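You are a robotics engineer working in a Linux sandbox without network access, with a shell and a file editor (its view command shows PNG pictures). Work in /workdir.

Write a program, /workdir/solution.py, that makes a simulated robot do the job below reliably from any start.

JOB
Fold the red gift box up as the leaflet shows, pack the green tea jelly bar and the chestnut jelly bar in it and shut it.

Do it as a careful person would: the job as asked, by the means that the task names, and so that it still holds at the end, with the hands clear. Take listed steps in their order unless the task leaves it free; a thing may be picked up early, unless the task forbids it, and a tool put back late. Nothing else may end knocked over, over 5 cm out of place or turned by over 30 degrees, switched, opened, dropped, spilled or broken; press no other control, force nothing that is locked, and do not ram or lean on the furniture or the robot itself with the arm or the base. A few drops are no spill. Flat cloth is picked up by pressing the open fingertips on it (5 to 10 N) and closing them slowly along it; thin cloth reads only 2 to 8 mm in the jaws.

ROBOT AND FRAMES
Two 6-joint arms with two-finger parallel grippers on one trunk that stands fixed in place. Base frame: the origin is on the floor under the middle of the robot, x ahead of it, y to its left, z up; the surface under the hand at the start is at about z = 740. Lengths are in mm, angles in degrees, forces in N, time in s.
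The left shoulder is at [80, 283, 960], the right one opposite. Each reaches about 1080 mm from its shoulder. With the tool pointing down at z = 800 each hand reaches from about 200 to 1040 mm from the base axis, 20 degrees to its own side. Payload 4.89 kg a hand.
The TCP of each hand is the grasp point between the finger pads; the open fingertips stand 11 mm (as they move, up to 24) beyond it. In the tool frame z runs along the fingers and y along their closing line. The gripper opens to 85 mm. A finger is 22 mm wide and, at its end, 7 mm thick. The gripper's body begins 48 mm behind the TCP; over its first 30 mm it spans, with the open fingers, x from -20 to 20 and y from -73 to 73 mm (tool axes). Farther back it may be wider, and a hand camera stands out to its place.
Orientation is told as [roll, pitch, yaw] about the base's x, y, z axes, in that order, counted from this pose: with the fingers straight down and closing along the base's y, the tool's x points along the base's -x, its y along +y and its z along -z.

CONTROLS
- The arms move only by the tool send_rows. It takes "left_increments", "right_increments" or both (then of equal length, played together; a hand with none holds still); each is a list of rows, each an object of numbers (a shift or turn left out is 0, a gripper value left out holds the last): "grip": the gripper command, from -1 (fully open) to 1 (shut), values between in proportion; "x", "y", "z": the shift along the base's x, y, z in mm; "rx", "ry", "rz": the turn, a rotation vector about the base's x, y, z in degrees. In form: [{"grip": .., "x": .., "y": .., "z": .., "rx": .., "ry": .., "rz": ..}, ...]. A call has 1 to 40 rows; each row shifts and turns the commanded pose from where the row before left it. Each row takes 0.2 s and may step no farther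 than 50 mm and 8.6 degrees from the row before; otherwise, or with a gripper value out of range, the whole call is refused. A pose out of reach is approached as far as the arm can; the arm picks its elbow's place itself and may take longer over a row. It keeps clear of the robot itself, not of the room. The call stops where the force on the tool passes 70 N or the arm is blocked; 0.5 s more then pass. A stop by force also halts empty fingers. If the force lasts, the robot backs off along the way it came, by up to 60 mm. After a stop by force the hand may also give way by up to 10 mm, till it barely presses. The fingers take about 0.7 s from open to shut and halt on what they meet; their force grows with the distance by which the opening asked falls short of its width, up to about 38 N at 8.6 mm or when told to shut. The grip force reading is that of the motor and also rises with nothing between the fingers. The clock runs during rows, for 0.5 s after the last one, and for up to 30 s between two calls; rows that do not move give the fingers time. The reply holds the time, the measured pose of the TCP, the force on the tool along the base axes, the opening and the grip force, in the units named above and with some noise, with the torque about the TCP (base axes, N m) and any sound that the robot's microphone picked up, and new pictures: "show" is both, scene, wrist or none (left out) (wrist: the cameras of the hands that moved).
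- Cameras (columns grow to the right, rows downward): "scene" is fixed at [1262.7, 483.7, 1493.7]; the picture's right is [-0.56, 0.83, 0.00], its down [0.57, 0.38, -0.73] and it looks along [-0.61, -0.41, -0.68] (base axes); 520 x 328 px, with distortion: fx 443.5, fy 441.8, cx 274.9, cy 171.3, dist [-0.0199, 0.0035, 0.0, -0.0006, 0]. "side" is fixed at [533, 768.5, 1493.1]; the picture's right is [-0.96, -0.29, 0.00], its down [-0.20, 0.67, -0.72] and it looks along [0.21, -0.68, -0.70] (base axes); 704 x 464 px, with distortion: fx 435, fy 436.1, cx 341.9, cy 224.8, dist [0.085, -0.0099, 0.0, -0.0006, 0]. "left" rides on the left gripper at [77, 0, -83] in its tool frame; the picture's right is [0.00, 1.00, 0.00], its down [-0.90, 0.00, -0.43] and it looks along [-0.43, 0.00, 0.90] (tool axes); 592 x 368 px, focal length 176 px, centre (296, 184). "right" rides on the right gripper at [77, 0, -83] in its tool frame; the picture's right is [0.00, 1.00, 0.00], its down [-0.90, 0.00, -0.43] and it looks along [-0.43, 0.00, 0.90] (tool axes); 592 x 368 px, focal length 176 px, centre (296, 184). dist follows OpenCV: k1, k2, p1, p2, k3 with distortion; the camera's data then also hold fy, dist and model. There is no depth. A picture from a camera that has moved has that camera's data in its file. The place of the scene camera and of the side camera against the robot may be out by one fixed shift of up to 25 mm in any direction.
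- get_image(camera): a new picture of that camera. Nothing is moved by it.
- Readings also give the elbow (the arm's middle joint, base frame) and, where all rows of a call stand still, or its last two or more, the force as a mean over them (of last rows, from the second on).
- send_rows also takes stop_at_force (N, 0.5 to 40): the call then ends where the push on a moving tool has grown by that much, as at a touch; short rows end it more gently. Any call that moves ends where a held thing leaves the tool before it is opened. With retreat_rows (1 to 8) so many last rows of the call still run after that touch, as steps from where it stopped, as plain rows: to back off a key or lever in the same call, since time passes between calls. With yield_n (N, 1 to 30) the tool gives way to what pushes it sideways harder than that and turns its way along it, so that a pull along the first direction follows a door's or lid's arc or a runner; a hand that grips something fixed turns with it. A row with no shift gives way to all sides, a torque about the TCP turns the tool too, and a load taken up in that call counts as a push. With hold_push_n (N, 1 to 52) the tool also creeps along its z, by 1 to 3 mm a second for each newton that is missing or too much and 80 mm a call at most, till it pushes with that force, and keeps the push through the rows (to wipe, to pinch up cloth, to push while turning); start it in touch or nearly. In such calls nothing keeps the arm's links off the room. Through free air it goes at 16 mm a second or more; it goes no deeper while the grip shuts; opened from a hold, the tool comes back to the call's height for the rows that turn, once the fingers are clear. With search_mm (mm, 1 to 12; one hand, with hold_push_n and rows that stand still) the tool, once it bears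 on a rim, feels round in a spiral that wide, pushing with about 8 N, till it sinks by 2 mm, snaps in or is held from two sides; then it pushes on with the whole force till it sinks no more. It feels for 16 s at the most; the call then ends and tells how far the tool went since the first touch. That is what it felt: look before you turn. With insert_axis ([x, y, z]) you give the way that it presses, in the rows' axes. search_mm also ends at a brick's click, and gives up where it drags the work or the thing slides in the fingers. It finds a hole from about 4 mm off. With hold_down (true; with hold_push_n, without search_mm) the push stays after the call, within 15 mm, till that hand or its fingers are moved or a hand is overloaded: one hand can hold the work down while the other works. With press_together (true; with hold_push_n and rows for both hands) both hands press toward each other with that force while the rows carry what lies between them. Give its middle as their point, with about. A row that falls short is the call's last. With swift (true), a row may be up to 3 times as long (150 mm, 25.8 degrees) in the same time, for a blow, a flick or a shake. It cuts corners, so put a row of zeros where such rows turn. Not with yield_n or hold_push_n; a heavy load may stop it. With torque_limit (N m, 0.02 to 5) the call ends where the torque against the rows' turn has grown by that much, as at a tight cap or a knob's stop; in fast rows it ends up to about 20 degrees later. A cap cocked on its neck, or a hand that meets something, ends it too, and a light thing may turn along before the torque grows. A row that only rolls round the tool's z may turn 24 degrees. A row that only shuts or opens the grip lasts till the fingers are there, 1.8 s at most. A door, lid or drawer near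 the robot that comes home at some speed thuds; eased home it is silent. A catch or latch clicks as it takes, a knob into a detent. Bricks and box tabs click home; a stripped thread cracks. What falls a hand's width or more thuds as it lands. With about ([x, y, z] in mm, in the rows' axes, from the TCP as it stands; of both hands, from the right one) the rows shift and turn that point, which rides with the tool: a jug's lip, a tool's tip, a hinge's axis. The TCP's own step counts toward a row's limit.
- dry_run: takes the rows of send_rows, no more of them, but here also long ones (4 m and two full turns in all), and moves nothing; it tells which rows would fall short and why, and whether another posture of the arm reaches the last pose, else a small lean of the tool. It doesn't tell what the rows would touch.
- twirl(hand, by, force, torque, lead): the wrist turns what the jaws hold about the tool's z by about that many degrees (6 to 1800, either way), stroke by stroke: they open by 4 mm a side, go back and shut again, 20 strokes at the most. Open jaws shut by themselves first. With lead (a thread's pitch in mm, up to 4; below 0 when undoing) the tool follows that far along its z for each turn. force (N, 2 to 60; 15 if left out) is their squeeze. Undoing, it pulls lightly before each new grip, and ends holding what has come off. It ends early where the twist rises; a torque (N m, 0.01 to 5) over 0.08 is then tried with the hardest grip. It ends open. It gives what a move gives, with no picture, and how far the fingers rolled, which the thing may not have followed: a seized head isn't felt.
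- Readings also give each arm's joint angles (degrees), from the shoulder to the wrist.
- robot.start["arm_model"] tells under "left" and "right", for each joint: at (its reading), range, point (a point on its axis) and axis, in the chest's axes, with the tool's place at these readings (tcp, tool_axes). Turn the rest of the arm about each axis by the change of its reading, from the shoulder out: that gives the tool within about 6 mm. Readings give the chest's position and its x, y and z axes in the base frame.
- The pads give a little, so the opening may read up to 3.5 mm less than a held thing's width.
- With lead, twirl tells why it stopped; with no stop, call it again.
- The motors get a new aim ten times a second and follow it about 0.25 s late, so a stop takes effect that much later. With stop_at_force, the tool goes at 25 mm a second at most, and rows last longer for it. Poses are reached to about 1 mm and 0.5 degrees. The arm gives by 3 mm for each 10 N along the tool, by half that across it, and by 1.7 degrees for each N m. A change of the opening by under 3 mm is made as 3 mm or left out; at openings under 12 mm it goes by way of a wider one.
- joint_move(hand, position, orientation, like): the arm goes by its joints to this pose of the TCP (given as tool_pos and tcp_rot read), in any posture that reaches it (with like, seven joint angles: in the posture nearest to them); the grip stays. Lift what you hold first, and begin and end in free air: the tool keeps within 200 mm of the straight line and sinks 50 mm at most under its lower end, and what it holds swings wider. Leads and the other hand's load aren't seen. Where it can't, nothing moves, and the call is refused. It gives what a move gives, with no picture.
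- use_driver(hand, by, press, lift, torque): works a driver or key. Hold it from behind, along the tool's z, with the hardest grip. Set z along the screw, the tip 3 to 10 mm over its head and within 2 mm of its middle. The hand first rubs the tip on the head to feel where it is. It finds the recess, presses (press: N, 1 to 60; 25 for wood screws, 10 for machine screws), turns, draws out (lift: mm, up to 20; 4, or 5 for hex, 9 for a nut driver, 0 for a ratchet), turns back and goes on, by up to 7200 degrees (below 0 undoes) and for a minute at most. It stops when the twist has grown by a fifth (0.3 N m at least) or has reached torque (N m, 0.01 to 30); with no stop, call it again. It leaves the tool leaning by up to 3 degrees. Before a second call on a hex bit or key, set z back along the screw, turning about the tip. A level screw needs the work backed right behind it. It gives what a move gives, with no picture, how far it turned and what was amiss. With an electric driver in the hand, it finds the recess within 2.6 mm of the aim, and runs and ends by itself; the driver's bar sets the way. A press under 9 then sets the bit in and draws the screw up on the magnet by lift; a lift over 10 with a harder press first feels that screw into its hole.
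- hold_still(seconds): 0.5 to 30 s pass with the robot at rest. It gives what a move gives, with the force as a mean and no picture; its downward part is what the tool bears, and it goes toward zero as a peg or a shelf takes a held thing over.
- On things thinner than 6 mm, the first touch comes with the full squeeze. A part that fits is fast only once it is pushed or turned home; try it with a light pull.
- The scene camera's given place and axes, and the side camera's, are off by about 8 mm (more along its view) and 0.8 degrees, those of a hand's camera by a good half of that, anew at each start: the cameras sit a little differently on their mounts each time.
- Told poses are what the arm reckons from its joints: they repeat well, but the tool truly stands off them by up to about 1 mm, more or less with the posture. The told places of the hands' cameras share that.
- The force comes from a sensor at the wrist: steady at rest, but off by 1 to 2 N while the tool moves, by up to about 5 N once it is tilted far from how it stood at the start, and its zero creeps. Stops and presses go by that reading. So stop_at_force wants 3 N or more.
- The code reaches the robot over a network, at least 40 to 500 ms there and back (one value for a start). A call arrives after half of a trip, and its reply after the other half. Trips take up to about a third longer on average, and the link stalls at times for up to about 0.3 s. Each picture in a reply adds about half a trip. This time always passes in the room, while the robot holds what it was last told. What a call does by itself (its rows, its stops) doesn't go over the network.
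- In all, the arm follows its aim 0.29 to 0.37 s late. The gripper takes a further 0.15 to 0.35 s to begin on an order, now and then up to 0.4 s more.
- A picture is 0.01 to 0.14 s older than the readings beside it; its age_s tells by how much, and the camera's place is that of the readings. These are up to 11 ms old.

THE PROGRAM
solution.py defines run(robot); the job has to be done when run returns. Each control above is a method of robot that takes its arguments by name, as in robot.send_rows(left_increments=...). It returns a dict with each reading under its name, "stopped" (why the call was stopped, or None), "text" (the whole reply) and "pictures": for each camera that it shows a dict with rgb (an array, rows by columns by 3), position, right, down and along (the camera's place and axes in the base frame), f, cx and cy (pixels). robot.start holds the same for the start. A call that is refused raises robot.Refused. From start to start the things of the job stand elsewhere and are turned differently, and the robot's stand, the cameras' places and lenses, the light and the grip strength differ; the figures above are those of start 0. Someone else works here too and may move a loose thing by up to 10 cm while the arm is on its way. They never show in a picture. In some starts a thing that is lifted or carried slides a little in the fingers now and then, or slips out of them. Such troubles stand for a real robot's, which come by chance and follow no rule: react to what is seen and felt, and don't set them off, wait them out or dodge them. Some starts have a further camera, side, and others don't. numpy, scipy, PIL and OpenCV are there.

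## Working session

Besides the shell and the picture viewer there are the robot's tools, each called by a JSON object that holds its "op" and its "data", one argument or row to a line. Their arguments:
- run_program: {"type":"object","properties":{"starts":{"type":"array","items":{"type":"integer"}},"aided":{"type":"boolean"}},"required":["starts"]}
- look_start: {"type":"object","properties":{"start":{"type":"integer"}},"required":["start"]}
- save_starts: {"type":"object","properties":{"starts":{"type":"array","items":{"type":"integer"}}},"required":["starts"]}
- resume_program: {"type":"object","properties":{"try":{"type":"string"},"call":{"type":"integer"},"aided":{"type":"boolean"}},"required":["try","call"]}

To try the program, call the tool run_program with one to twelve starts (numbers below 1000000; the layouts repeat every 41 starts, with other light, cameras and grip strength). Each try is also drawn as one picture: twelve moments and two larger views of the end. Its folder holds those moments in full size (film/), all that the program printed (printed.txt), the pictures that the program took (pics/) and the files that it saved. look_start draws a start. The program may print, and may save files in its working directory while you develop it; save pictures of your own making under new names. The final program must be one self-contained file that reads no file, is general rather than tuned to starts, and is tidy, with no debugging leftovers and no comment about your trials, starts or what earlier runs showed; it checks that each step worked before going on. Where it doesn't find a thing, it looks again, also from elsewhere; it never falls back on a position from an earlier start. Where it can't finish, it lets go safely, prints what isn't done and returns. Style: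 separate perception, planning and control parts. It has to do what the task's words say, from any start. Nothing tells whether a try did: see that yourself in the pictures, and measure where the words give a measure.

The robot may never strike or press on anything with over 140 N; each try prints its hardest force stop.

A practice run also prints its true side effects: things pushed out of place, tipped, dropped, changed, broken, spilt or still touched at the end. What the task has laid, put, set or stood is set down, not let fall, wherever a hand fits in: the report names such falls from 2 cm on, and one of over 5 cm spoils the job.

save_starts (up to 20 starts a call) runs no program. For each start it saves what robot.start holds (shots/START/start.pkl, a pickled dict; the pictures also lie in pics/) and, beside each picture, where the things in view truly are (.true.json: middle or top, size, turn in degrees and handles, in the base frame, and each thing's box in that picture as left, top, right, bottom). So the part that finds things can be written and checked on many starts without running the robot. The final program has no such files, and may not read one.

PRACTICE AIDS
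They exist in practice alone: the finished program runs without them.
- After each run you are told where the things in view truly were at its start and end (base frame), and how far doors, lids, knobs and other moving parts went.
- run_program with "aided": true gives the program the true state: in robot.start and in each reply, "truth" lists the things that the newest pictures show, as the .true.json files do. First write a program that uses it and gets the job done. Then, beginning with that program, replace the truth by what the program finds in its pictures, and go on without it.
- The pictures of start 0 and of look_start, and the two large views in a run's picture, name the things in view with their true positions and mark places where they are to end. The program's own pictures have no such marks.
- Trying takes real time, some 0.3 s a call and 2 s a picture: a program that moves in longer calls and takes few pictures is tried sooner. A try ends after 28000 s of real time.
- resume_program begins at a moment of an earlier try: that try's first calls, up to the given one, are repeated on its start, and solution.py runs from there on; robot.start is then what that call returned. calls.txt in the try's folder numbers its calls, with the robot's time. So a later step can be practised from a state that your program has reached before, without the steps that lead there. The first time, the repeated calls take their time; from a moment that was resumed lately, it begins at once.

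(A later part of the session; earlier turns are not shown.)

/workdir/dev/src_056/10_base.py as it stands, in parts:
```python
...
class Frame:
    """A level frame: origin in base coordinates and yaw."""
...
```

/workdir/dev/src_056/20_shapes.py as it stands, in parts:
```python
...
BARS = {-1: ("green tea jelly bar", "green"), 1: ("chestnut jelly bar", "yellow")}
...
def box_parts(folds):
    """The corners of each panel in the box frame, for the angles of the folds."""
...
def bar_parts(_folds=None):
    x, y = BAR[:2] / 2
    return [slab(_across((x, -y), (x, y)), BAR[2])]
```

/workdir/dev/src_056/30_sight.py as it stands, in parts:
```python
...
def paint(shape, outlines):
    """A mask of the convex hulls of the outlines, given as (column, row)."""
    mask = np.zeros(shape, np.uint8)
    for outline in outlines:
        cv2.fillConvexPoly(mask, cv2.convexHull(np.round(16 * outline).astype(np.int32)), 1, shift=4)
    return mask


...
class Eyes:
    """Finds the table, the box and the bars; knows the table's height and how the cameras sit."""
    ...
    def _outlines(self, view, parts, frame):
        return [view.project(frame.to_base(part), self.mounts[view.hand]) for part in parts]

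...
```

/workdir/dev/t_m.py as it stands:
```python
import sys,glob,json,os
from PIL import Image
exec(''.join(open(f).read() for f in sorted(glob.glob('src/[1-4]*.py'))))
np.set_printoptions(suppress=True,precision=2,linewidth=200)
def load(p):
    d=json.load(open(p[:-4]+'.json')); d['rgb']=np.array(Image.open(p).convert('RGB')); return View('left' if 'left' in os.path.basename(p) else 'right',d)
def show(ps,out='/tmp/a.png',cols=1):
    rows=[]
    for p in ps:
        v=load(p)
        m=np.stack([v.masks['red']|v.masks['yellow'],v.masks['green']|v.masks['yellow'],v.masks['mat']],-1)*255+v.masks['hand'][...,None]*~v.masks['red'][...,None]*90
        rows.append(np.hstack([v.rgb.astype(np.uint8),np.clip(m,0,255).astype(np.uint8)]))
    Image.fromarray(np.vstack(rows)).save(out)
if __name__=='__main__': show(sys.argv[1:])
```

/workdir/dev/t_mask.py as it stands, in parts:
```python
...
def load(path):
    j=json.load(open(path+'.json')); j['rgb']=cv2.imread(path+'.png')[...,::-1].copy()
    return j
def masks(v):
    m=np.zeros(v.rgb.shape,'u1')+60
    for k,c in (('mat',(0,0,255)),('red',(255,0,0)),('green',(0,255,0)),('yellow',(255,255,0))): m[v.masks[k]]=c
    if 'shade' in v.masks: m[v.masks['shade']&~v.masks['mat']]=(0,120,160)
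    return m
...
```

View /tmp/a.png

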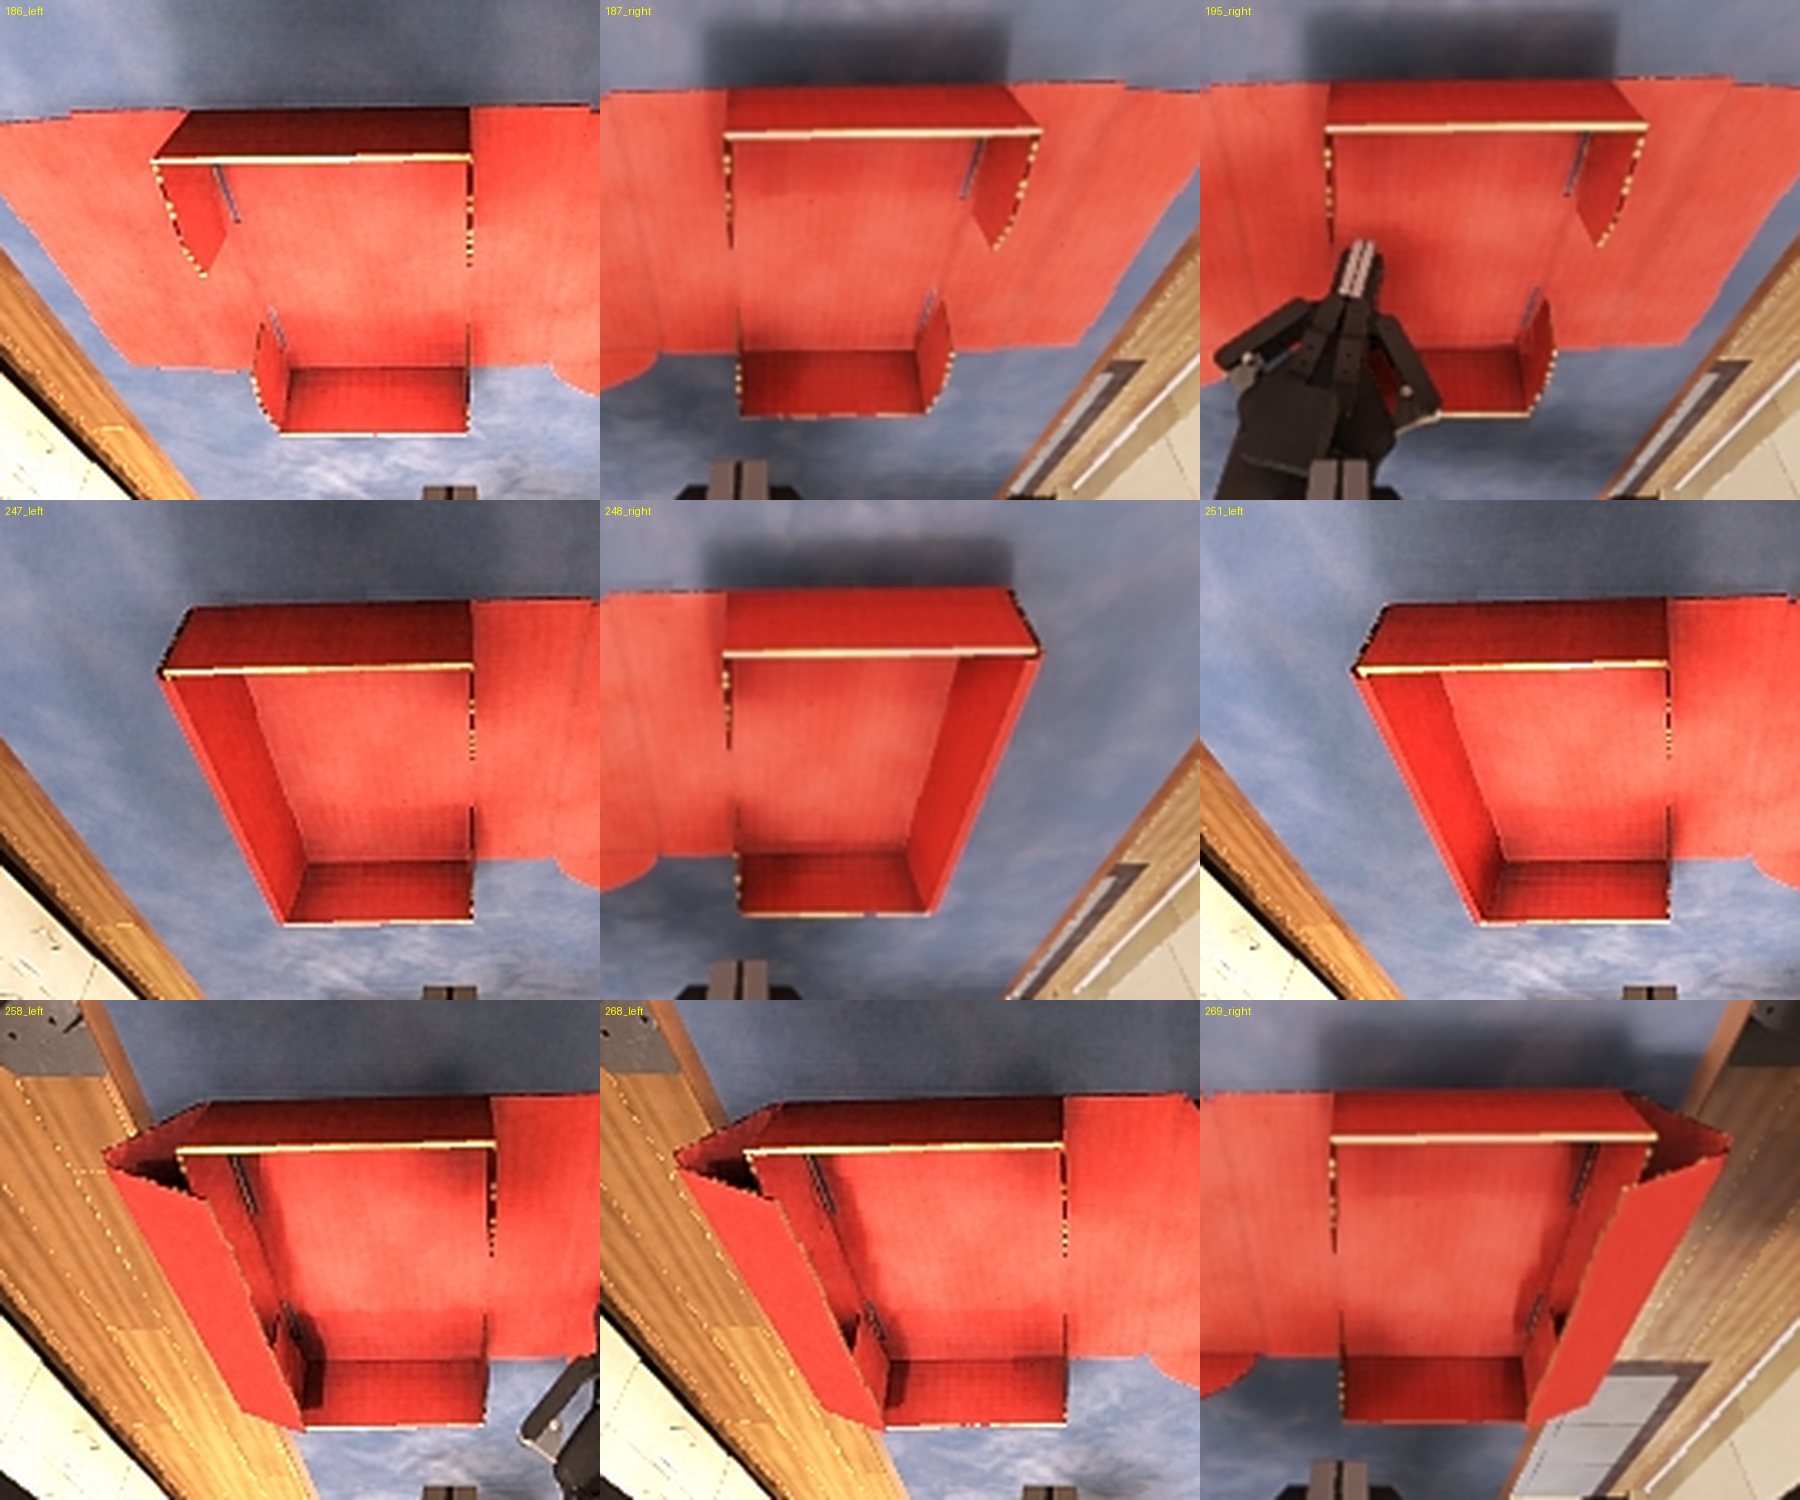

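```bash
cd /workdir; cat dev/build.sh; cat dev/dbg.py; for r in runs/05[3-9]_start*; do [ -f $r/log.txt ] && grep -h click $r/log.txt | sed "s|^|${r#runs/} |" | cut -c1-170; done
```

```text
#!/bin/bash
cd /workdir; cat src/[1-6]*.py dev/dbg.py - > solution.py; python3 -m py_compile solution.py


# ---- development only
import pickle,zlib,base64,time
np.set_printoptions(suppress=True,precision=1,linewidth=200)
SH={'left front ear':'LF','right front ear':'RF','left back ear':'LB','right back ear':'RB','left side':'LS','right side':'RS','front wall':'FW','wall top':'WT','inner wall':'IW','back wall':'BW','lid':'LID','flap':'FL','left wing':'LW','right wing':'RW'}
TRUTH={}
LOG=open('log.txt','w')
def take(r):
    t=r.get('truth') or []
    if isinstance(t,dict): t=t.get('things',[])
    for x in t: TRUTH[x['name'].replace('red gift box ','').replace('lid wing','wing').replace('lid flap','flap')]=x
class Spy:
    def __init__(s,robot,n=0): s.r=robot; s.start=robot.start; s.Refused=robot.Refused; s.n=n; s.t=0; take(robot.start)
    def __getattr__(s,name):
        f=getattr(s.r,name)
        def call(**kw):
            r=f(**kw); s.n+=1; take(r); s.t=r.get('clock',s.t)
            if name=='send_rows':
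                line=f"{s.n} t={r['clock']}"
                for h in ('left','right'):
                    if h+'_increments' in kw: line+=f" {h[0]}[{len(kw[h+'_increments'])}] {r[h+'_tool_pos']} F{r[h+'_wrist_force']} g{r[h+'_finger_gap']}/{r[h+'_grip_force']}"
                    else: line+=f" ({h[0]} F{r[h+'_wrist_force']})"
                extra=[l for l in r['text'].split('\n') if not l.startswith(('left_','right_','clock','chest','truth')) and 'joints allow' not in l and l.strip()]
                LOG.write(line+' '+' | '.join(extra)[:260].replace('the force on the tool changed by as much as was asked; the commanded pose now lies on the row\'s line, as far along as the tool got','F')+'\n'); LOG.flush()
                if s.watch: s.show()
            else:
                LOG.write(f"{s.n} {name} {kw if len(str(kw))<80 else ''}\n")
                if name=='get_image': s.pic[kw['camera']]=(s.n,r['pictures'][kw['camera']])
            return r
        return call
    pic={}; watch=None
    def show(s):
        TRUTH.clear()
        for c in s.watch: r=s.r.get_image(camera=c); s.n+=1; take(r)
        b=TRUTH.get('red gift box')
        LOG.write('     T '+' '.join(f"{v}={TRUTH[k]['now']:.0f}" for k,v in SH.items() if k in TRUTH and abs(TRUTH[k]['now'])>1.5)+(f" {b['centre']} {b['yaw']}" if b else '')+f" gaps {r.get('left_finger_gap')} {r.get('right_finger_gap')}\n")
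def dev_run(robot,state=None,first=0,last=99,call=0,test=None):
    spy=Spy(robot,call); job=Job(spy)
    if state:
        d=pickle.loads(zlib.decompress(base64.b64decode(state)))
        job.eyes.height,job.eyes.mounts,job.folds=d['height'],d['mounts'],d['folds']
        job.box=Frame(*d['box']); job.bars={k:Frame(*v) for k,v in d['bars'].items()}
        job.table=Table(d['corner'],d['free']); job.places=Places(job.table,job.eyes.height)
    box0,bar0=job.eyes.box,job.eyes.bar
    def box(views,frame,folds,unsure=()):
        before=dict(folds); r=box0(views,frame,folds,unsure); b=TRUTH.get('red gift box')
        pickle.dump(dict(pics={v.hand:spy.pic[v.hand][1] for v in views},frame=(frame.origin,frame.yaw),folds=before,unsure=list(unsure),height=job.eyes.height,mounts=job.eyes.mounts,truth=dict(TRUTH)),open(f'look{spy.n:03d}.pkl','wb'))
        line=f"  look{spy.n} "+('none' if r is None else f"{r.origin[:2]} {r.yaw:.1f} a={job.eyes.agreement:.2f}")
        if r and b: line+=f" err{r.origin[:2]-b['centre'][:2]} {wrap(r.yaw-b['yaw']):.1f}"
        line+=' '+' '.join(f"{SH[k]}={folds.get(k,0):.0f}"+(f"/{TRUTH[k]['now']:.0f}" if k in TRUTH else '') for k in unsure)
        LOG.write(line+'\n'); return r
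    def bar(views,colour,*a,**k):
        r=bar0(views,colour,*a,**k); b=TRUTH.get({c:n for n,c in BARS.values()}[colour])
        LOG.write(f"  bar{spy.n} {colour} "+('none' if r is None else f"{r.origin[:2]} {r.yaw:.1f} a={job.eyes.agreement:.2f}")+(f" err{r.origin[:2]-b['centre'][:2]} {wrap(r.yaw-b['yaw'],180):.1f}" if r and b else '')+'\n'); return r
    job.eyes.box,job.eyes.bar=box,bar
    job.spy=spy
    if test and not test(job): LOG.close(); return
    for i,(what,step) in enumerate(job.steps()):
        if not first<=i<=last: continue
        LOG.write(f"== {i} {what} after call {spy.n} t={spy.t}\n")
        if i:
            d=dict(height=job.eyes.height,mounts=job.eyes.mounts,folds=job.folds,box=(job.box.origin,job.box.yaw),bars={k:(v.origin,v.yaw) for k,v in job.bars.items()},corner=job.table.corner,free=job.table.clearance>0)
            open(f'state{i}.txt','w').write(f"{spy.n} "+base64.b64encode(zlib.compress(pickle.dumps(d))).decode())
        try: step()
        except Failed as e:
            print('FAILED',i,what,e,'call',spy.n); LOG.write(f'FAILED {e}\n'); break
        if i==0: LOG.write(f"  height {job.eyes.height:.1f} near {job.table.near} places {job.places.tray.origin} {job.places.lid.origin} {job.places.shut.origin} {job.eyes.mounts}\n")
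    LOG.close()
056_start17 167 t=352.1 l[2] [525.2, 54.4, 814.9] F[-1.5, -0.9, 17.3] g0.0/21.0 (r F[1.9, 0.0, 0.0]) heard: click, click
056_start18 177 t=333.7 l[2] [540.6, 59.1, 815.4] F[-3.2, 0.5, 20.5] g0.0/24.3 (r F[1.9, 0.6, 2.9]) heard: click, click
056_start21 181 t=353.7 (l F[-1.6, 0.3, 14.6]) r[3] [584.4, -38.5, 785.7] F[0.0, -0.8, 1.0] g6.5/5.7 heard: click, click
056_start22 139 t=305.9 l[2] [511.3, 59.0, 815.1] F[-1.4, -1.8, 20.5] g0.0/17.7 (r F[-0.8, 1.3, 0.2]) heard: click, click
056_start26 155 t=330.5 l[2] [543.1, 60.5, 815.2] F[-0.2, 0.1, 22.3] g0.0/21.2 (r F[1.6, -0.3, 0.7]) heard: click, click
056_start28 152 t=306.6 l[2] [592.6, 51.7, 815.8] F[-0.8, 1.6, 20.7] g0.0/26.6 (r F[0.9, 0.4, -4.6]) heard: click, click
056_start43 164 t=311.9 l[2] [484.5, 58.1, 815.0] F[-1.9, 1.3, 22.3] g0.0/14.6 (r F[0.3, 0.5, 0.7]) heard: click, click
056_start44 225 t=454.9 l[4] [433.6, 113.0, 815.8] F[-1.8, 1.0, 5.5] g0.0/24.9 (r F[1.5, -0.3, 0.0]) heard: click, click
056_start55 154 t=327.1 l[2] [596.1, 59.3, 815.2] F[-1.3, 1.5, 26.5] g0.0/22.0 (r F[1.7, 0.0, -0.3]) heard: click, click
059_start15 165 t=318.0 l[2] [508.4, 60.5, 814.8] F[-0.7, -0.1, 21.8] g0.0/22.3 (r F[0.5, -0.8, 0.1]) heard: click, click
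059_start28 152 t=297.7 l[2] [597.7, 58.8, 815.9] F[-0.2, 1.6, 18.2] g0.0/23.7 (r F[1.6, 0.5, 0.1]) heard: click, click
059_start29 144 t=287.8 l[2] [539.0, 59.2, 815.4] F[1.0, -0.1, 14.3] g0.0/18.5 (r F[-1.5, 1.0, 0.6]) heard: click, click
059_start30 184 t=362.1 l[2] [539.8, 59.3, 815.5] F[-5.9, 0.5, 19.1] g0.0/28.0 (r F[1.2, -0.2, 0.6]) heard: click, click
059_start33 146 t=295.1 l[2] [591.4, 58.7, 815.7] F[-1.6, 0.7, 19.9] g0.0/17.4 (r F[1.6, 0.6, 1.5]) heard: click, click
059_start34 142 t=321.6 l[2] [643.9, 59.3, 814.6] F[-3.9, 1.3, 16.4] g0.0/25.9 (r F[1.9, -0.1, 0.1]) heard: click, click
059_start36 136 t=304.4 l[2] [546.5, 58.6, 815.7] F[-0.9, 1.7, 16.5] g0.0/26.4 (r F[1.3, -0.9, -0.3]) heard: click, click
059_start37 129 t=276.0 (l F[0.1, 0.4, 13.4]) r[3] [583.0, -40.8, 786.1] F[0.8, 0.0, -0.1] g6.3/6.7 heard: click, click
059_start38 161 t=313.0 l[3] [538.4, 49.5, 815.3] F[-2.1, 1.5, 17.5] g0.0/17.4 (r F[-0.3, 0.1, 0.1]) heard: click, click
059_start39 156 t=326.0 l[2] [545.1, 59.1, 815.8] F[-5.1, 3.0, 22.6] g0.0/30.4 (r F[2.5, -0.9, 0.3]) heard: click, click
```

```bash
cd /workdir; ls shots | tr '\n' ' '; cp solution.py dev/solution_060.py; cp -r src dev/src_060; cat dev/t_mask.py | head -30; ls shots/3 shots/3/pics; python3 -c "
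import json; print(json.dumps(json.load(open('shots/3/pics/000_left.true.json')))[:1500])"
```

```text
0 1 10 11 12 13 14 15 16 17 18 19 2 20 21 22 23 24 25 26 27 28 29 3 30 31 32 33 34 35 36 37 38 39 4 5 6 7 8 9 import sys,json
exec(''.join(open(f'/workdir/src/{n}').read() for n in ('10_base.py','20_shapes.py','30_sight.py')))
def load(path):
    j=json.load(open(path+'.json')); j['rgb']=cv2.imread(path+'.png')[...,::-1].copy()
    return j
def masks(v):
    m=np.zeros(v.rgb.shape,'u1')+60
    for k,c in (('mat',(0,0,255)),('red',(255,0,0)),('green',(0,255,0)),('yellow',(255,255,0))): m[v.masks[k]]=c
    if 'shade' in v.masks: m[v.masks['shade']&~v.masks['mat']]=(0,120,160)
    return m
if __name__=='__main__':
    rows=[]
    for p in sys.argv[1:]:
        j=load(p); v=View(p.split('_')[-1],j); rows.append(np.hstack([v.rgb.astype('u1'),masks(v)]))
    cv2.imwrite('/workdir/dev/m1.png',np.vstack(rows)[...,::-1])
shots/3:
pics
start.pkl

shots/3/pics:
000_left.json
000_left.png
000_left.true.json
000_right.json
000_right.png
000_right.true.json
000_scene.json
000_scene.png
000_scene.true.json
000_side.json
000_side.png
000_side.true.json
{"time_s": 0.0, "things": [{"name": "red gift box", "centre": [607.0, -129.0, 741.0], "size": [182.0, 129.0, 2.0], "yaw": 16.0, "tilt": 0, "foot_top_z": [740.0, 742.0], "box": [114, 115, 216, 209]}, {"name": "green tea jelly bar", "centre": [590.0, 303.0, 751.0], "size": [52.0, 100.0, 23.0], "yaw": 134.0, "tilt": 0, "foot_top_z": [740.0, 763.0], "box": [348, 134, 400, 187]}, {"name": "red gift box inside", "top": [607.0, -128.0, 742.0], "size": [156.0, 96.0], "yaw": 16.0}, {"name": "chestnut jelly bar", "centre": [511.0, -358.0, 751.0], "size": [52.0, 100.0, 23.0], "yaw": -42.0, "tilt": 0, "foot_top_z": [740.0, 763.0], "box": [0, 89, 67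, 150]}, {"name": "red gift box lid flap", "centre": [537.0, 122.0, 741.0], "handles": [[533.0, 136.0, 741.0]], "moves": "turns", "axis": [0.96, 0.27, 0.0], "pivot": [543.0, 100.0, 741.0], "now": -0.0, "shut_open": [90.0, 0.0], "box": [260, 92, 306, 174]}, {"name": "red gift box inner wall", "centre": [647.0, -271.0, 741.0], "handles": [[652.0, -288.0, 741.0]], "moves": "turns", "axis": [-0.96, -0.27, 0.0], "pivot": [640.0, -246.0, 741.0], "now": -0.0, "shut_open": [90.0, 0.0], "box": [72, 144, 146, 217]}, {"name": "red gift box left front ear", "centre": [520.0, -249.0, 741.0], "handles": [[536.0, -268.0, 741.0]], "moves": "turns", "axis": [-0.96, -0.27, 0.0], "pivot": [511.0, -221.0, 741.0], "now": -0.0, "shut_open": [90.0, 0.0], "box": [74, 108, 114, 141]}, {"name": "red gift box wall top", "centre": [640.0, -244.0, 741.0], "moves": "turns",
```

{"op": "save_starts", "data": {
  "starts": [2000,2001,2002,2003,2004,2005,2006,2007,2008,2009,2010,2011,2012,2013,2014,2015,2016,2017,2018,2019]
}}

```text
shots/2000: start.pkl, pics/000_scene.true.json, pics/000_right.true.json, pics/000_left.true.json, pics/000_side.true.json
shots/2001: start.pkl, pics/000_scene.true.json, pics/000_right.true.json, pics/000_left.true.json, pics/000_side.true.json
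shots/2002: start.pkl, pics/000_scene.true.json, pics/000_right.true.json, pics/000_left.true.json, pics/000_side.true.json
shots/2003: start.pkl, pics/000_scene.true.json, pics/000_right.true.json, pics/000_left.true.json, pics/000_side.true.json
shots/2004: start.pkl, pics/000_scene.true.json, pics/000_right.true.json, pics/000_left.true.json, pics/000_side.true.json
shots/2005: start.pkl, pics/000_scene.true.json, pics/000_right.true.json, pics/000_left.true.json, pics/000_side.true.json
shots/2006: start.pkl, pics/000_scene.true.json, pics/000_right.true.json, pics/000_left.true.json, pics/000_side.true.json
shots/2007: start.pkl, pics/000_scene.true.json, pics/000_right.true.json, pics/000_left.true.json, pics/000_side.true.json
shots/2008: start.pkl, pics/000_scene.true.json, pics/000_right.true.json, pics/000_left.true.json, pics/000_side.true.json
shots/2009: start.pkl, pics/000_scene.true.json, pics/000_right.true.json, pics/000_left.true.json, pics/000_side.true.json
shots/2010: start.pkl, pics/000_scene.true.json, pics/000_right.true.json, pics/000_left.true.json, pics/000_side.true.json
shots/2011: start.pkl, pics/000_scene.true.json, pics/000_right.true.json, pics/000_left.true.json, pics/000_side.true.json
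shots/2012: start.pkl, pics/000_scene.true.json, pics/000_right.true.json, pics/000_left.true.json, pics/000_side.true.json
shots/2013: start.pkl, pics/000_scene.true.json, pics/000_right.true.json, pics/000_left.true.json, pics/000_side.true.json
shots/2014: start.pkl, pics/000_scene.true.json, pics/000_right.true.json, pics/000_left.true.json, pics/000_side.true.json
shots/2015: start.pkl, pics/000_scene.true.json, pics/000_right.true.json, pics/000_left.true.json, pics/000_side.true.json
shots/2016: start.pkl, pics/000_scene.true.json, pics/000_right.true.json, pics/000_left.true.json, pics/000_side.true.json
shots/2017: start.pkl, pics/000_scene.true.json, pics/000_right.true.json, pics/000_left.true.json, pics/000_side.true.json
shots/2018: start.pkl, pics/000_scene.true.json, pics/000_right.true.json, pics/000_left.true.json, pics/000_side.true.json
shots/2019: start.pkl, pics/000_scene.true.json, pics/000_right.true.json, pics/000_left.true.json, pics/000_side.true.json
```

{"op": "save_starts", "data": {
  "starts": [2020,2021,2022,2023,2024,2025,2026,2027,2028,2029,2030,2031,2032,2033,2034,2035,2036,2037,2038,2039]
}}

```text
shots/2020: start.pkl, pics/000_scene.true.json, pics/000_right.true.json, pics/000_left.true.json, pics/000_side.true.json
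shots/2021: start.pkl, pics/000_scene.true.json, pics/000_right.true.json, pics/000_left.true.json, pics/000_side.true.json
shots/2022: start.pkl, pics/000_scene.true.json, pics/000_right.true.json, pics/000_left.true.json, pics/000_side.true.json
shots/2023: start.pkl, pics/000_scene.true.json, pics/000_right.true.json, pics/000_left.true.json, pics/000_side.true.json
shots/2024: start.pkl, pics/000_scene.true.json, pics/000_right.true.json, pics/000_left.true.json, pics/000_side.true.json
shots/2025: start.pkl, pics/000_scene.true.json, pics/000_right.true.json, pics/000_left.true.json, pics/000_side.true.json
shots/2026: start.pkl, pics/000_scene.true.json, pics/000_right.true.json, pics/000_left.true.json, pics/000_side.true.json
shots/2027: start.pkl, pics/000_scene.true.json, pics/000_right.true.json, pics/000_left.true.json, pics/000_side.true.json
shots/2028: start.pkl, pics/000_scene.true.json, pics/000_right.true.json, pics/000_left.true.json, pics/000_side.true.json
shots/2029: start.pkl, pics/000_scene.true.json, pics/000_right.true.json, pics/000_left.true.json, pics/000_side.true.json
shots/2030: start.pkl, pics/000_scene.true.json, pics/000_right.true.json, pics/000_left.true.json, pics/000_side.true.json
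shots/2031: start.pkl, pics/000_scene.true.json, pics/000_right.true.json, pics/000_left.true.json, pics/000_side.true.json
shots/2032: start.pkl, pics/000_scene.true.json, pics/000_right.true.json, pics/000_left.true.json, pics/000_side.true.json
shots/2033: start.pkl, pics/000_scene.true.json, pics/000_right.true.json, pics/000_left.true.json, pics/000_side.true.json
shots/2034: start.pkl, pics/000_scene.true.json, pics/000_right.true.json, pics/000_left.true.json, pics/000_side.true.json
shots/2035: start.pkl, pics/000_scene.true.json, pics/000_right.true.json, pics/000_left.true.json, pics/000_side.true.json
shots/2036: start.pkl, pics/000_scene.true.json, pics/000_right.true.json, pics/000_left.true.json, pics/000_side.true.json
shots/2037: start.pkl, pics/000_scene.true.json, pics/000_right.true.json, pics/000_left.true.json, pics/000_side.true.json
shots/2038: start.pkl, pics/000_scene.true.json, pics/000_right.true.json, pics/000_left.true.json, pics/000_side.true.json
shots/2039: start.pkl, pics/000_scene.true.json, pics/000_right.true.json, pics/000_left.true.json, pics/000_side.true.json
```

{"op": "save_starts", "data": {
  "starts": [2040,2041,2042,2043,2044,2045,2046,2047,2048,2049,2050,2051,2052,2053,2054,2055,2056,2057,2058,1004]
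}}

```text
shots/2040: start.pkl, pics/000_scene.true.json, pics/000_right.true.json, pics/000_left.true.json, pics/000_side.true.json
shots/2041: start.pkl, pics/000_scene.true.json, pics/000_right.true.json, pics/000_left.true.json, pics/000_side.true.json
shots/2042: start.pkl, pics/000_scene.true.json, pics/000_right.true.json, pics/000_left.true.json, pics/000_side.true.json
shots/2043: start.pkl, pics/000_scene.true.json, pics/000_right.true.json, pics/000_left.true.json, pics/000_side.true.json
shots/2044: start.pkl, pics/000_scene.true.json, pics/000_right.true.json, pics/000_left.true.json, pics/000_side.true.json
shots/2045: start.pkl, pics/000_scene.true.json, pics/000_right.true.json, pics/000_left.true.json, pics/000_side.true.json
shots/2046: start.pkl, pics/000_scene.true.json, pics/000_right.true.json, pics/000_left.true.json, pics/000_side.true.json
shots/2047: start.pkl, pics/000_scene.true.json, pics/000_right.true.json, pics/000_left.true.json, pics/000_side.true.json
shots/2048: start.pkl, pics/000_scene.true.json, pics/000_right.true.json, pics/000_left.true.json, pics/000_side.true.json
shots/2049: start.pkl, pics/000_scene.true.json, pics/000_right.true.json, pics/000_left.true.json, pics/000_side.true.json
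shots/2050: start.pkl, pics/000_scene.true.json, pics/000_right.true.json, pics/000_left.true.json, pics/000_side.true.json
shots/2051: start.pkl, pics/000_scene.true.json, pics/000_right.true.json, pics/000_left.true.json, pics/000_side.true.json
shots/2052: start.pkl, pics/000_scene.true.json, pics/000_right.true.json, pics/000_left.true.json, pics/000_side.true.json
shots/2053: start.pkl, pics/000_scene.true.json, pics/000_right.true.json, pics/000_left.true.json, pics/000_side.true.json
shots/2054: start.pkl, pics/000_scene.true.json, pics/000_right.true.json, pics/000_left.true.json, pics/000_side.true.json
shots/2055: start.pkl, pics/000_scene.true.json, pics/000_right.true.json, pics/000_left.true.json, pics/000_side.true.json
shots/2056: start.pkl, pics/000_scene.true.json, pics/000_right.true.json, pics/000_left.true.json, pics/000_side.true.json
shots/2057: start.pkl, pics/000_scene.true.json, pics/000_right.true.json, pics/000_left.true.json, pics/000_side.true.json
shots/2058: start.pkl, pics/000_scene.true.json, pics/000_right.true.json, pics/000_left.true.json, pics/000_side.true.json
shots/1004: start.pkl, pics/000_scene.true.json, pics/000_right.true.json, pics/000_left.true.json, pics/000_side.true.json
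```

```bash
cd /workdir; cat > dev/t_cover.py <<'E'
__name__='x'; exec(open('dev/t_m.py').read())
rows=[]
for s in sorted(os.listdir('shots'),key=int):
    for h in ('left','right'):
        p=f'shots/{s}/pics/000_{h}.png'; v=load(p); T={t['name']:t for t in json.load(open(p[:-4]+'.true.json'))['things']}
        e=Eyes(740.); dark=ndimage.binary_dilation(v.rgb.max(2)<95,iterations=2)&(np.arange(368)[:,None]>185); dark[290:]=True
        r=dict(s=s,h=h)
        if 'red gift box' in T:
            b=T['red gift box']; f=Frame((*b['centre'][:2],740),b['yaw'])
            m=paint(dark.shape,e._outlines(v,box_parts({}),f))>0
            inn=ndimage.binary_erosion(m,iterations=4)&~dark; inn[200:]=False
            ring=ndimage.binary_dilation(m,iterations=14)&~ndimage.binary_dilation(m,iterations=6); ring[200:]=False
            if inn.sum()>500: r.update(red=v.masks['red'][inn].mean(),rgb=np.percentile(v.rgb[inn],80,axis=0),mat=v.masks['mat'][ring].mean(),mrgb=np.median(v.rgb[ring],0),false=v.masks['red'][ring].mean())
        for n,c in BARS.values():
            if n in T:
                b=T[n]; f=Frame((*b['centre'][:2],740),b['yaw']); m=paint(dark.shape,e._outlines(v,bar_parts(),f))>0
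                if m[200:].sum()==0 and m.sum()>200 and m[:,:2].sum()+m[:,-2:].sum()+m[:2].sum()==0: r[c]=v.masks[c][ndimage.binary_dilation(m,iterations=4)].sum()/m.sum()
        rows.append(r)
for key,n in (('red',14),('mat',8),('green',8),('yellow',8)):
    L=sorted([r for r in rows if key in r],key=lambda r:r[key]); print(key,len(L),'median',round(L[len(L)//2][key],2))
    for r in L[:n]: print('  ',r['s'],r['h'],round(r[key],2),r.get('rgb'),r.get('mrgb'),round(r.get('false',0),2))
L=sorted([r for r in rows if 'red' in r],key=lambda r:r['rgb'][1])
print('dark',[(r['s'],r['h'],r['rgb']) for r in L[:3]]); print('bright',[(r['s'],r['h'],r['rgb']) for r in L[-8:]])
E
python3 dev/t_cover.py
```

```text
red 196 median 1.0
   2050 left 0.57 [255. 183. 149.] [210. 212. 228.] 0.0
   1004 left 0.71 [255. 180. 151.] [194. 207. 233.] 0.0
   2041 left 0.85 [244. 131. 120.] [150. 161. 187.] 0.0
   2000 left 0.88 [255. 166. 143.] [203. 205. 226.] 0.0
   2015 left 0.93 [253. 108.  92.] [121. 126. 157.] 0.01
   2033 left 0.94 [255. 140. 121.] [155. 171. 199.] 0.0
   2044 left 0.94 [246. 112.  89.] [124. 132. 154.] 0.0
   2030 right 0.94 [255. 152. 128.] [165. 169. 195.] 0.0
   2030 left 0.95 [235. 140. 118.] [138. 142. 161.] 0.0
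   2019 left 0.95 [255. 161. 140.] [175. 200. 232.] 0.0
   30 right 0.95 [243. 119. 103.] [149. 164. 192.] 0.0
   2010 left 0.96 [255. 153. 133.] [171. 186. 206.] 0.0
   2004 right 0.96 [251. 135. 113.] [142. 163. 193.] 0.0
   2006 left 0.96 [255. 155. 134.] [163. 175. 199.] 0.0
mat 196 median 1.0
   25 left 0.12 [224. 135. 115.] [138.  85.  48.] 0.23
   16 right 0.45 [236. 115.  97.] [150. 131. 147.] 0.26
   2034 right 0.52 [228. 105.  93.] [126. 117. 100.] 0.02
   2034 left 0.53 [220. 105.  94.] [132. 133. 135.] 0.0
   25 right 0.6 [242. 120. 101.] [155. 154. 164.] 0.0
   17 right 0.63 [249. 117.  96.] [150. 114. 129.] 0.32
   2036 left 0.64 [234. 104.  86.] [121. 114.  92.] 0.09
   2028 right 0.65 [240. 104.  93.] [125. 120. 151.] 0.27
green 30 median 0.6
   2015 left 0.44 [253. 108.  92.] [121. 126. 157.] 0.01
   2012 left 0.45 [253. 128. 102.] [162. 162. 177.] 0.0
   2010 left 0.51 [255. 153. 133.] [171. 186. 206.] 0.0
   2053 left 0.54 [250. 122. 105.] [139. 152. 178.] 0.0
   2056 left 0.54 [255. 137. 112.] [163. 165. 187.] 0.0
   23 left 0.56 [247. 116.  96.] [128. 138. 165.] 0.0
   2011 left 0.56 [255. 137. 111.] [166. 173. 192.] 0.0
   2036 right 0.57 [243. 113.  92.] [143. 143. 154.] 0.0
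yellow 38 median 0.58
   2006 right 0.13 [224. 121. 106.] [134. 144. 168.] 0.0
   2007 left 0.4 [220. 109.  88.] [122. 126. 145.] 0.0
   2017 left 0.43 [212. 120. 103.] [134. 147. 168.] 0.0
   2025 left 0.43 [244. 130. 114.] [150. 144. 171.] 0.05
   2012 right 0.45 [219. 114.  90.] [145. 144. 155.] 0.0
   2006 left 0.45 [255. 155. 134.] [163. 175. 199.] 0.0
   21 right 0.45 [229. 116.  94.] [139. 145. 162.] 0.0
   2015 left 0.47 [253. 108.  92.] [121. 126. 157.] 0.01
dark [('3', 'right', array([220.,  88.,  74.], dtype=float32)), ('2037', 'right', array([213.,  96.,  88.], dtype=float32)), ('2043', 'left', array([229.,  96.,  74.], dtype=float32))]
bright [('39', 'right', array([255., 157., 129.], dtype=float32)), ('2023', 'right', array([255., 158., 141.], dtype=float32)), ('4', 'right', array([255., 159., 137.], dtype=float32)), ('2019', 'left', array([255., 161., 140.], dtype=float32)), ('2055', 'right', array([255., 164., 132.], dtype=float32)), ('2000', 'left', array([255., 166., 143.], dtype=float32)), ('1004', 'left', array([255., 180., 151.], dtype=float32)), ('2050', 'left', array([255., 183., 149.], dtype=float32))]
```

```bash
cd /workdir; python3 dev/t_m.py shots/2050/pics/000_left.png shots/2041/pics/000_left.png shots/2006/pics/000_right.png shots/2034/pics/000_left.png
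```

```text
(no output)
```

View /tmp/a.png

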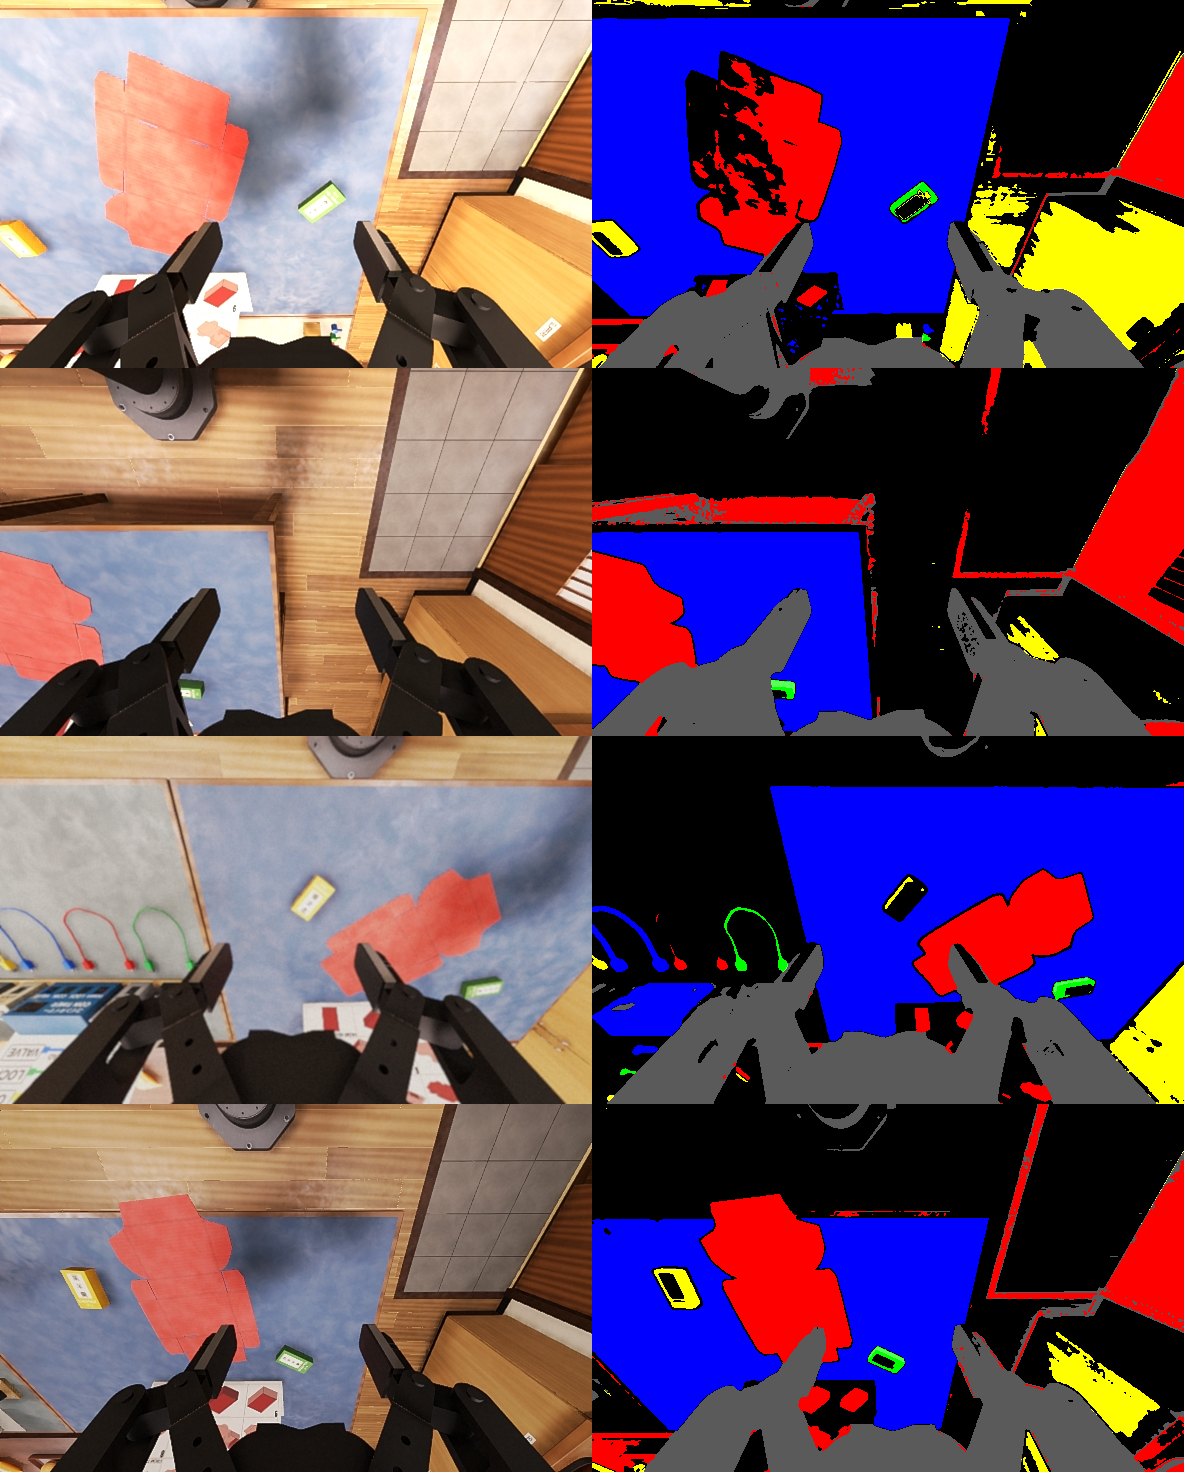

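```bash
cd /workdir; cat > dev/t_col.py <<'E'
__name__='x'; exec(open('dev/t_m.py').read())
out={'green':[],'yellow':[]}
for s in sorted(os.listdir('shots'),key=int):
    for h in ('left','right'):
        p=f'shots/{s}/pics/000_{h}.png'; v=load(p); T={t['name']:t for t in json.load(open(p[:-4]+'.true.json'))['things']}
        e=Eyes(740.); r,g,b_=cv2.split(cv2.GaussianBlur(v.rgb,(0,0),0.7)); tot=r+g+b_+30
        for n,c in BARS.values():
            if n in T:
                b=T[n]; f=Frame((*b['centre'][:2],740),b['yaw']); m=paint(r.shape,e._outlines(v,bar_parts(),f))>0
                if m[215:].sum()==0 and m.sum()>200 and m[:,:2].sum()+m[:,-2:].sum()+m[:2].sum()==0:
                    k=(g-b_)/tot; ring=ndimage.binary_dilation(m,iterations=14)&~ndimage.binary_dilation(m,iterations=6)&v.masks['mat']
                    sel=m&(k>=np.percentile(k[m],55))
                    out[c].append((np.percentile(k[m],55),s,h,np.median(((g-r)/tot)[sel]),np.median(v.rgb[sel],0),np.median(k[ring]),np.median(((g-r)/tot)[ring])))
for c in out:
    print(c,len(out[c]))
    L=sorted(out[c],key=lambda t:t[0])
    for t in L[:8]+L[-2:]: print('  g-b %.3f %s %s g-r %.3f %s mat g-b %.3f g-r %.3f'%t)
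    L=sorted(out[c],key=lambda t:t[3])
    for t in L[:4]+L[-4:]: print('  * g-b %.3f %s %s g-r %.3f %s mat g-b %.3f g-r %.3f'%t)
E
python3 dev/t_col.py
```

```text
green 47
  g-b 0.065 1 left g-r 0.103 [140. 189. 113.] mat g-b -0.071 g-r 0.033
  g-b 0.073 2010 left g-r 0.068 [169. 204. 137.] mat g-b -0.041 g-r 0.025
  g-b 0.076 2005 left g-r 0.101 [120. 165. 106.] mat g-b -0.073 g-r 0.039
  g-b 0.079 2046 left g-r 0.071 [161.5 200.  129. ] mat g-b -0.058 g-r 0.026
  g-b 0.081 2015 left g-r 0.075 [112. 140.  77.] mat g-b -0.059 g-r 0.008
  g-b 0.081 3 left g-r 0.082 [140. 182. 101.] mat g-b -0.057 g-r 0.016
  g-b 0.087 27 left g-r 0.053 [191.  221.  140.5] mat g-b -0.042 g-r 0.017
  g-b 0.090 21 left g-r 0.067 [153. 188. 109.] mat g-b -0.054 g-r 0.011
  g-b 0.168 2015 right g-r 0.114 [ 86.  124.5  53. ] mat g-b -0.074 g-r 0.024
  g-b 0.168 8 right g-r 0.146 [ 81.  129.   55.5] mat g-b -0.072 g-r 0.042
  * g-b 0.093 2012 left g-r 0.045 [184. 209. 122.] mat g-b -0.033 g-r 0.007
  * g-b 0.087 27 left g-r 0.053 [191.  221.  140.5] mat g-b -0.042 g-r 0.017
  * g-b 0.097 5 left g-r 0.062 [168.5 201.  123. ] mat g-b -0.046 g-r 0.022
  * g-b 0.090 21 left g-r 0.067 [153. 188. 109.] mat g-b -0.054 g-r 0.011
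  * g-b 0.144 2052 right g-r 0.123 [50. 74. 36.] mat g-b -0.080 g-r 0.033
  * g-b 0.104 2037 left g-r 0.125 [121. 174.  96.] mat g-b -0.084 g-r 0.037
  * g-b 0.168 8 right g-r 0.146 [ 81.  129.   55.5] mat g-b -0.072 g-r 0.042
  * g-b 0.166 2 right g-r 0.147 [ 71. 117.  47.] mat g-b -0.076 g-r 0.044
yellow 57
  g-b 0.067 2006 left g-r -0.122 [230. 168.  59.] mat g-b -0.030 g-r 0.003
  g-b 0.076 2006 right g-r -0.014 [227. 218. 145.] mat g-b -0.041 g-r 0.011
  g-b 0.085 2030 right g-r -0.003 [253. 252. 163.] mat g-b -0.036 g-r 0.006
  g-b 0.093 2012 right g-r -0.034 [221. 201. 113.] mat g-b -0.032 g-r -0.010
  g-b 0.094 39 right g-r -0.000 [255. 254. 155.] mat g-b -0.035 g-r 0.013
  g-b 0.096 17 right g-r -0.047 [253. 224.  87.] mat g-b -0.046 g-r -0.001
  g-b 0.099 2030 left g-r -0.092 [214. 163.  70.] mat g-b -0.036 g-r 0.002
  g-b 0.104 39 left g-r -0.008 [252. 251. 126.] mat g-b -0.041 g-r 0.033
  g-b 0.192 2004 left g-r -0.160 [207. 137.  32.] mat g-b -0.042 g-r 0.010
  g-b 0.199 2031 right g-r -0.023 [253. 238.  68.] mat g-b -0.050 g-r 0.018
  * g-b 0.124 2025 left g-r -0.198 [206. 126.  29.] mat g-b -0.042 g-r 0.010
  * g-b 0.158 2048 left g-r -0.162 [193. 127.  30.] mat g-b -0.050 g-r 0.011
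  * g-b 0.192 2004 left g-r -0.160 [207. 137.  32.] mat g-b -0.042 g-r 0.010
  * g-b 0.134 2056 left g-r -0.157 [217.  137.5  41. ] mat g-b -0.030 g-r -0.010
  * g-b 0.191 2049 right g-r -0.002 [254.  251.   78.5] mat g-b -0.046 g-r 0.017
  * g-b 0.135 8 right g-r -0.002 [253.  251.  113.5] mat g-b -0.072 g-r 0.037
  * g-b 0.168 2053 right g-r -0.001 [254. 253.  94.] mat g-b -0.087 g-r 0.044
  * g-b 0.094 39 right g-r -0.000 [255. 254. 155.] mat g-b -0.035 g-r 0.013
```

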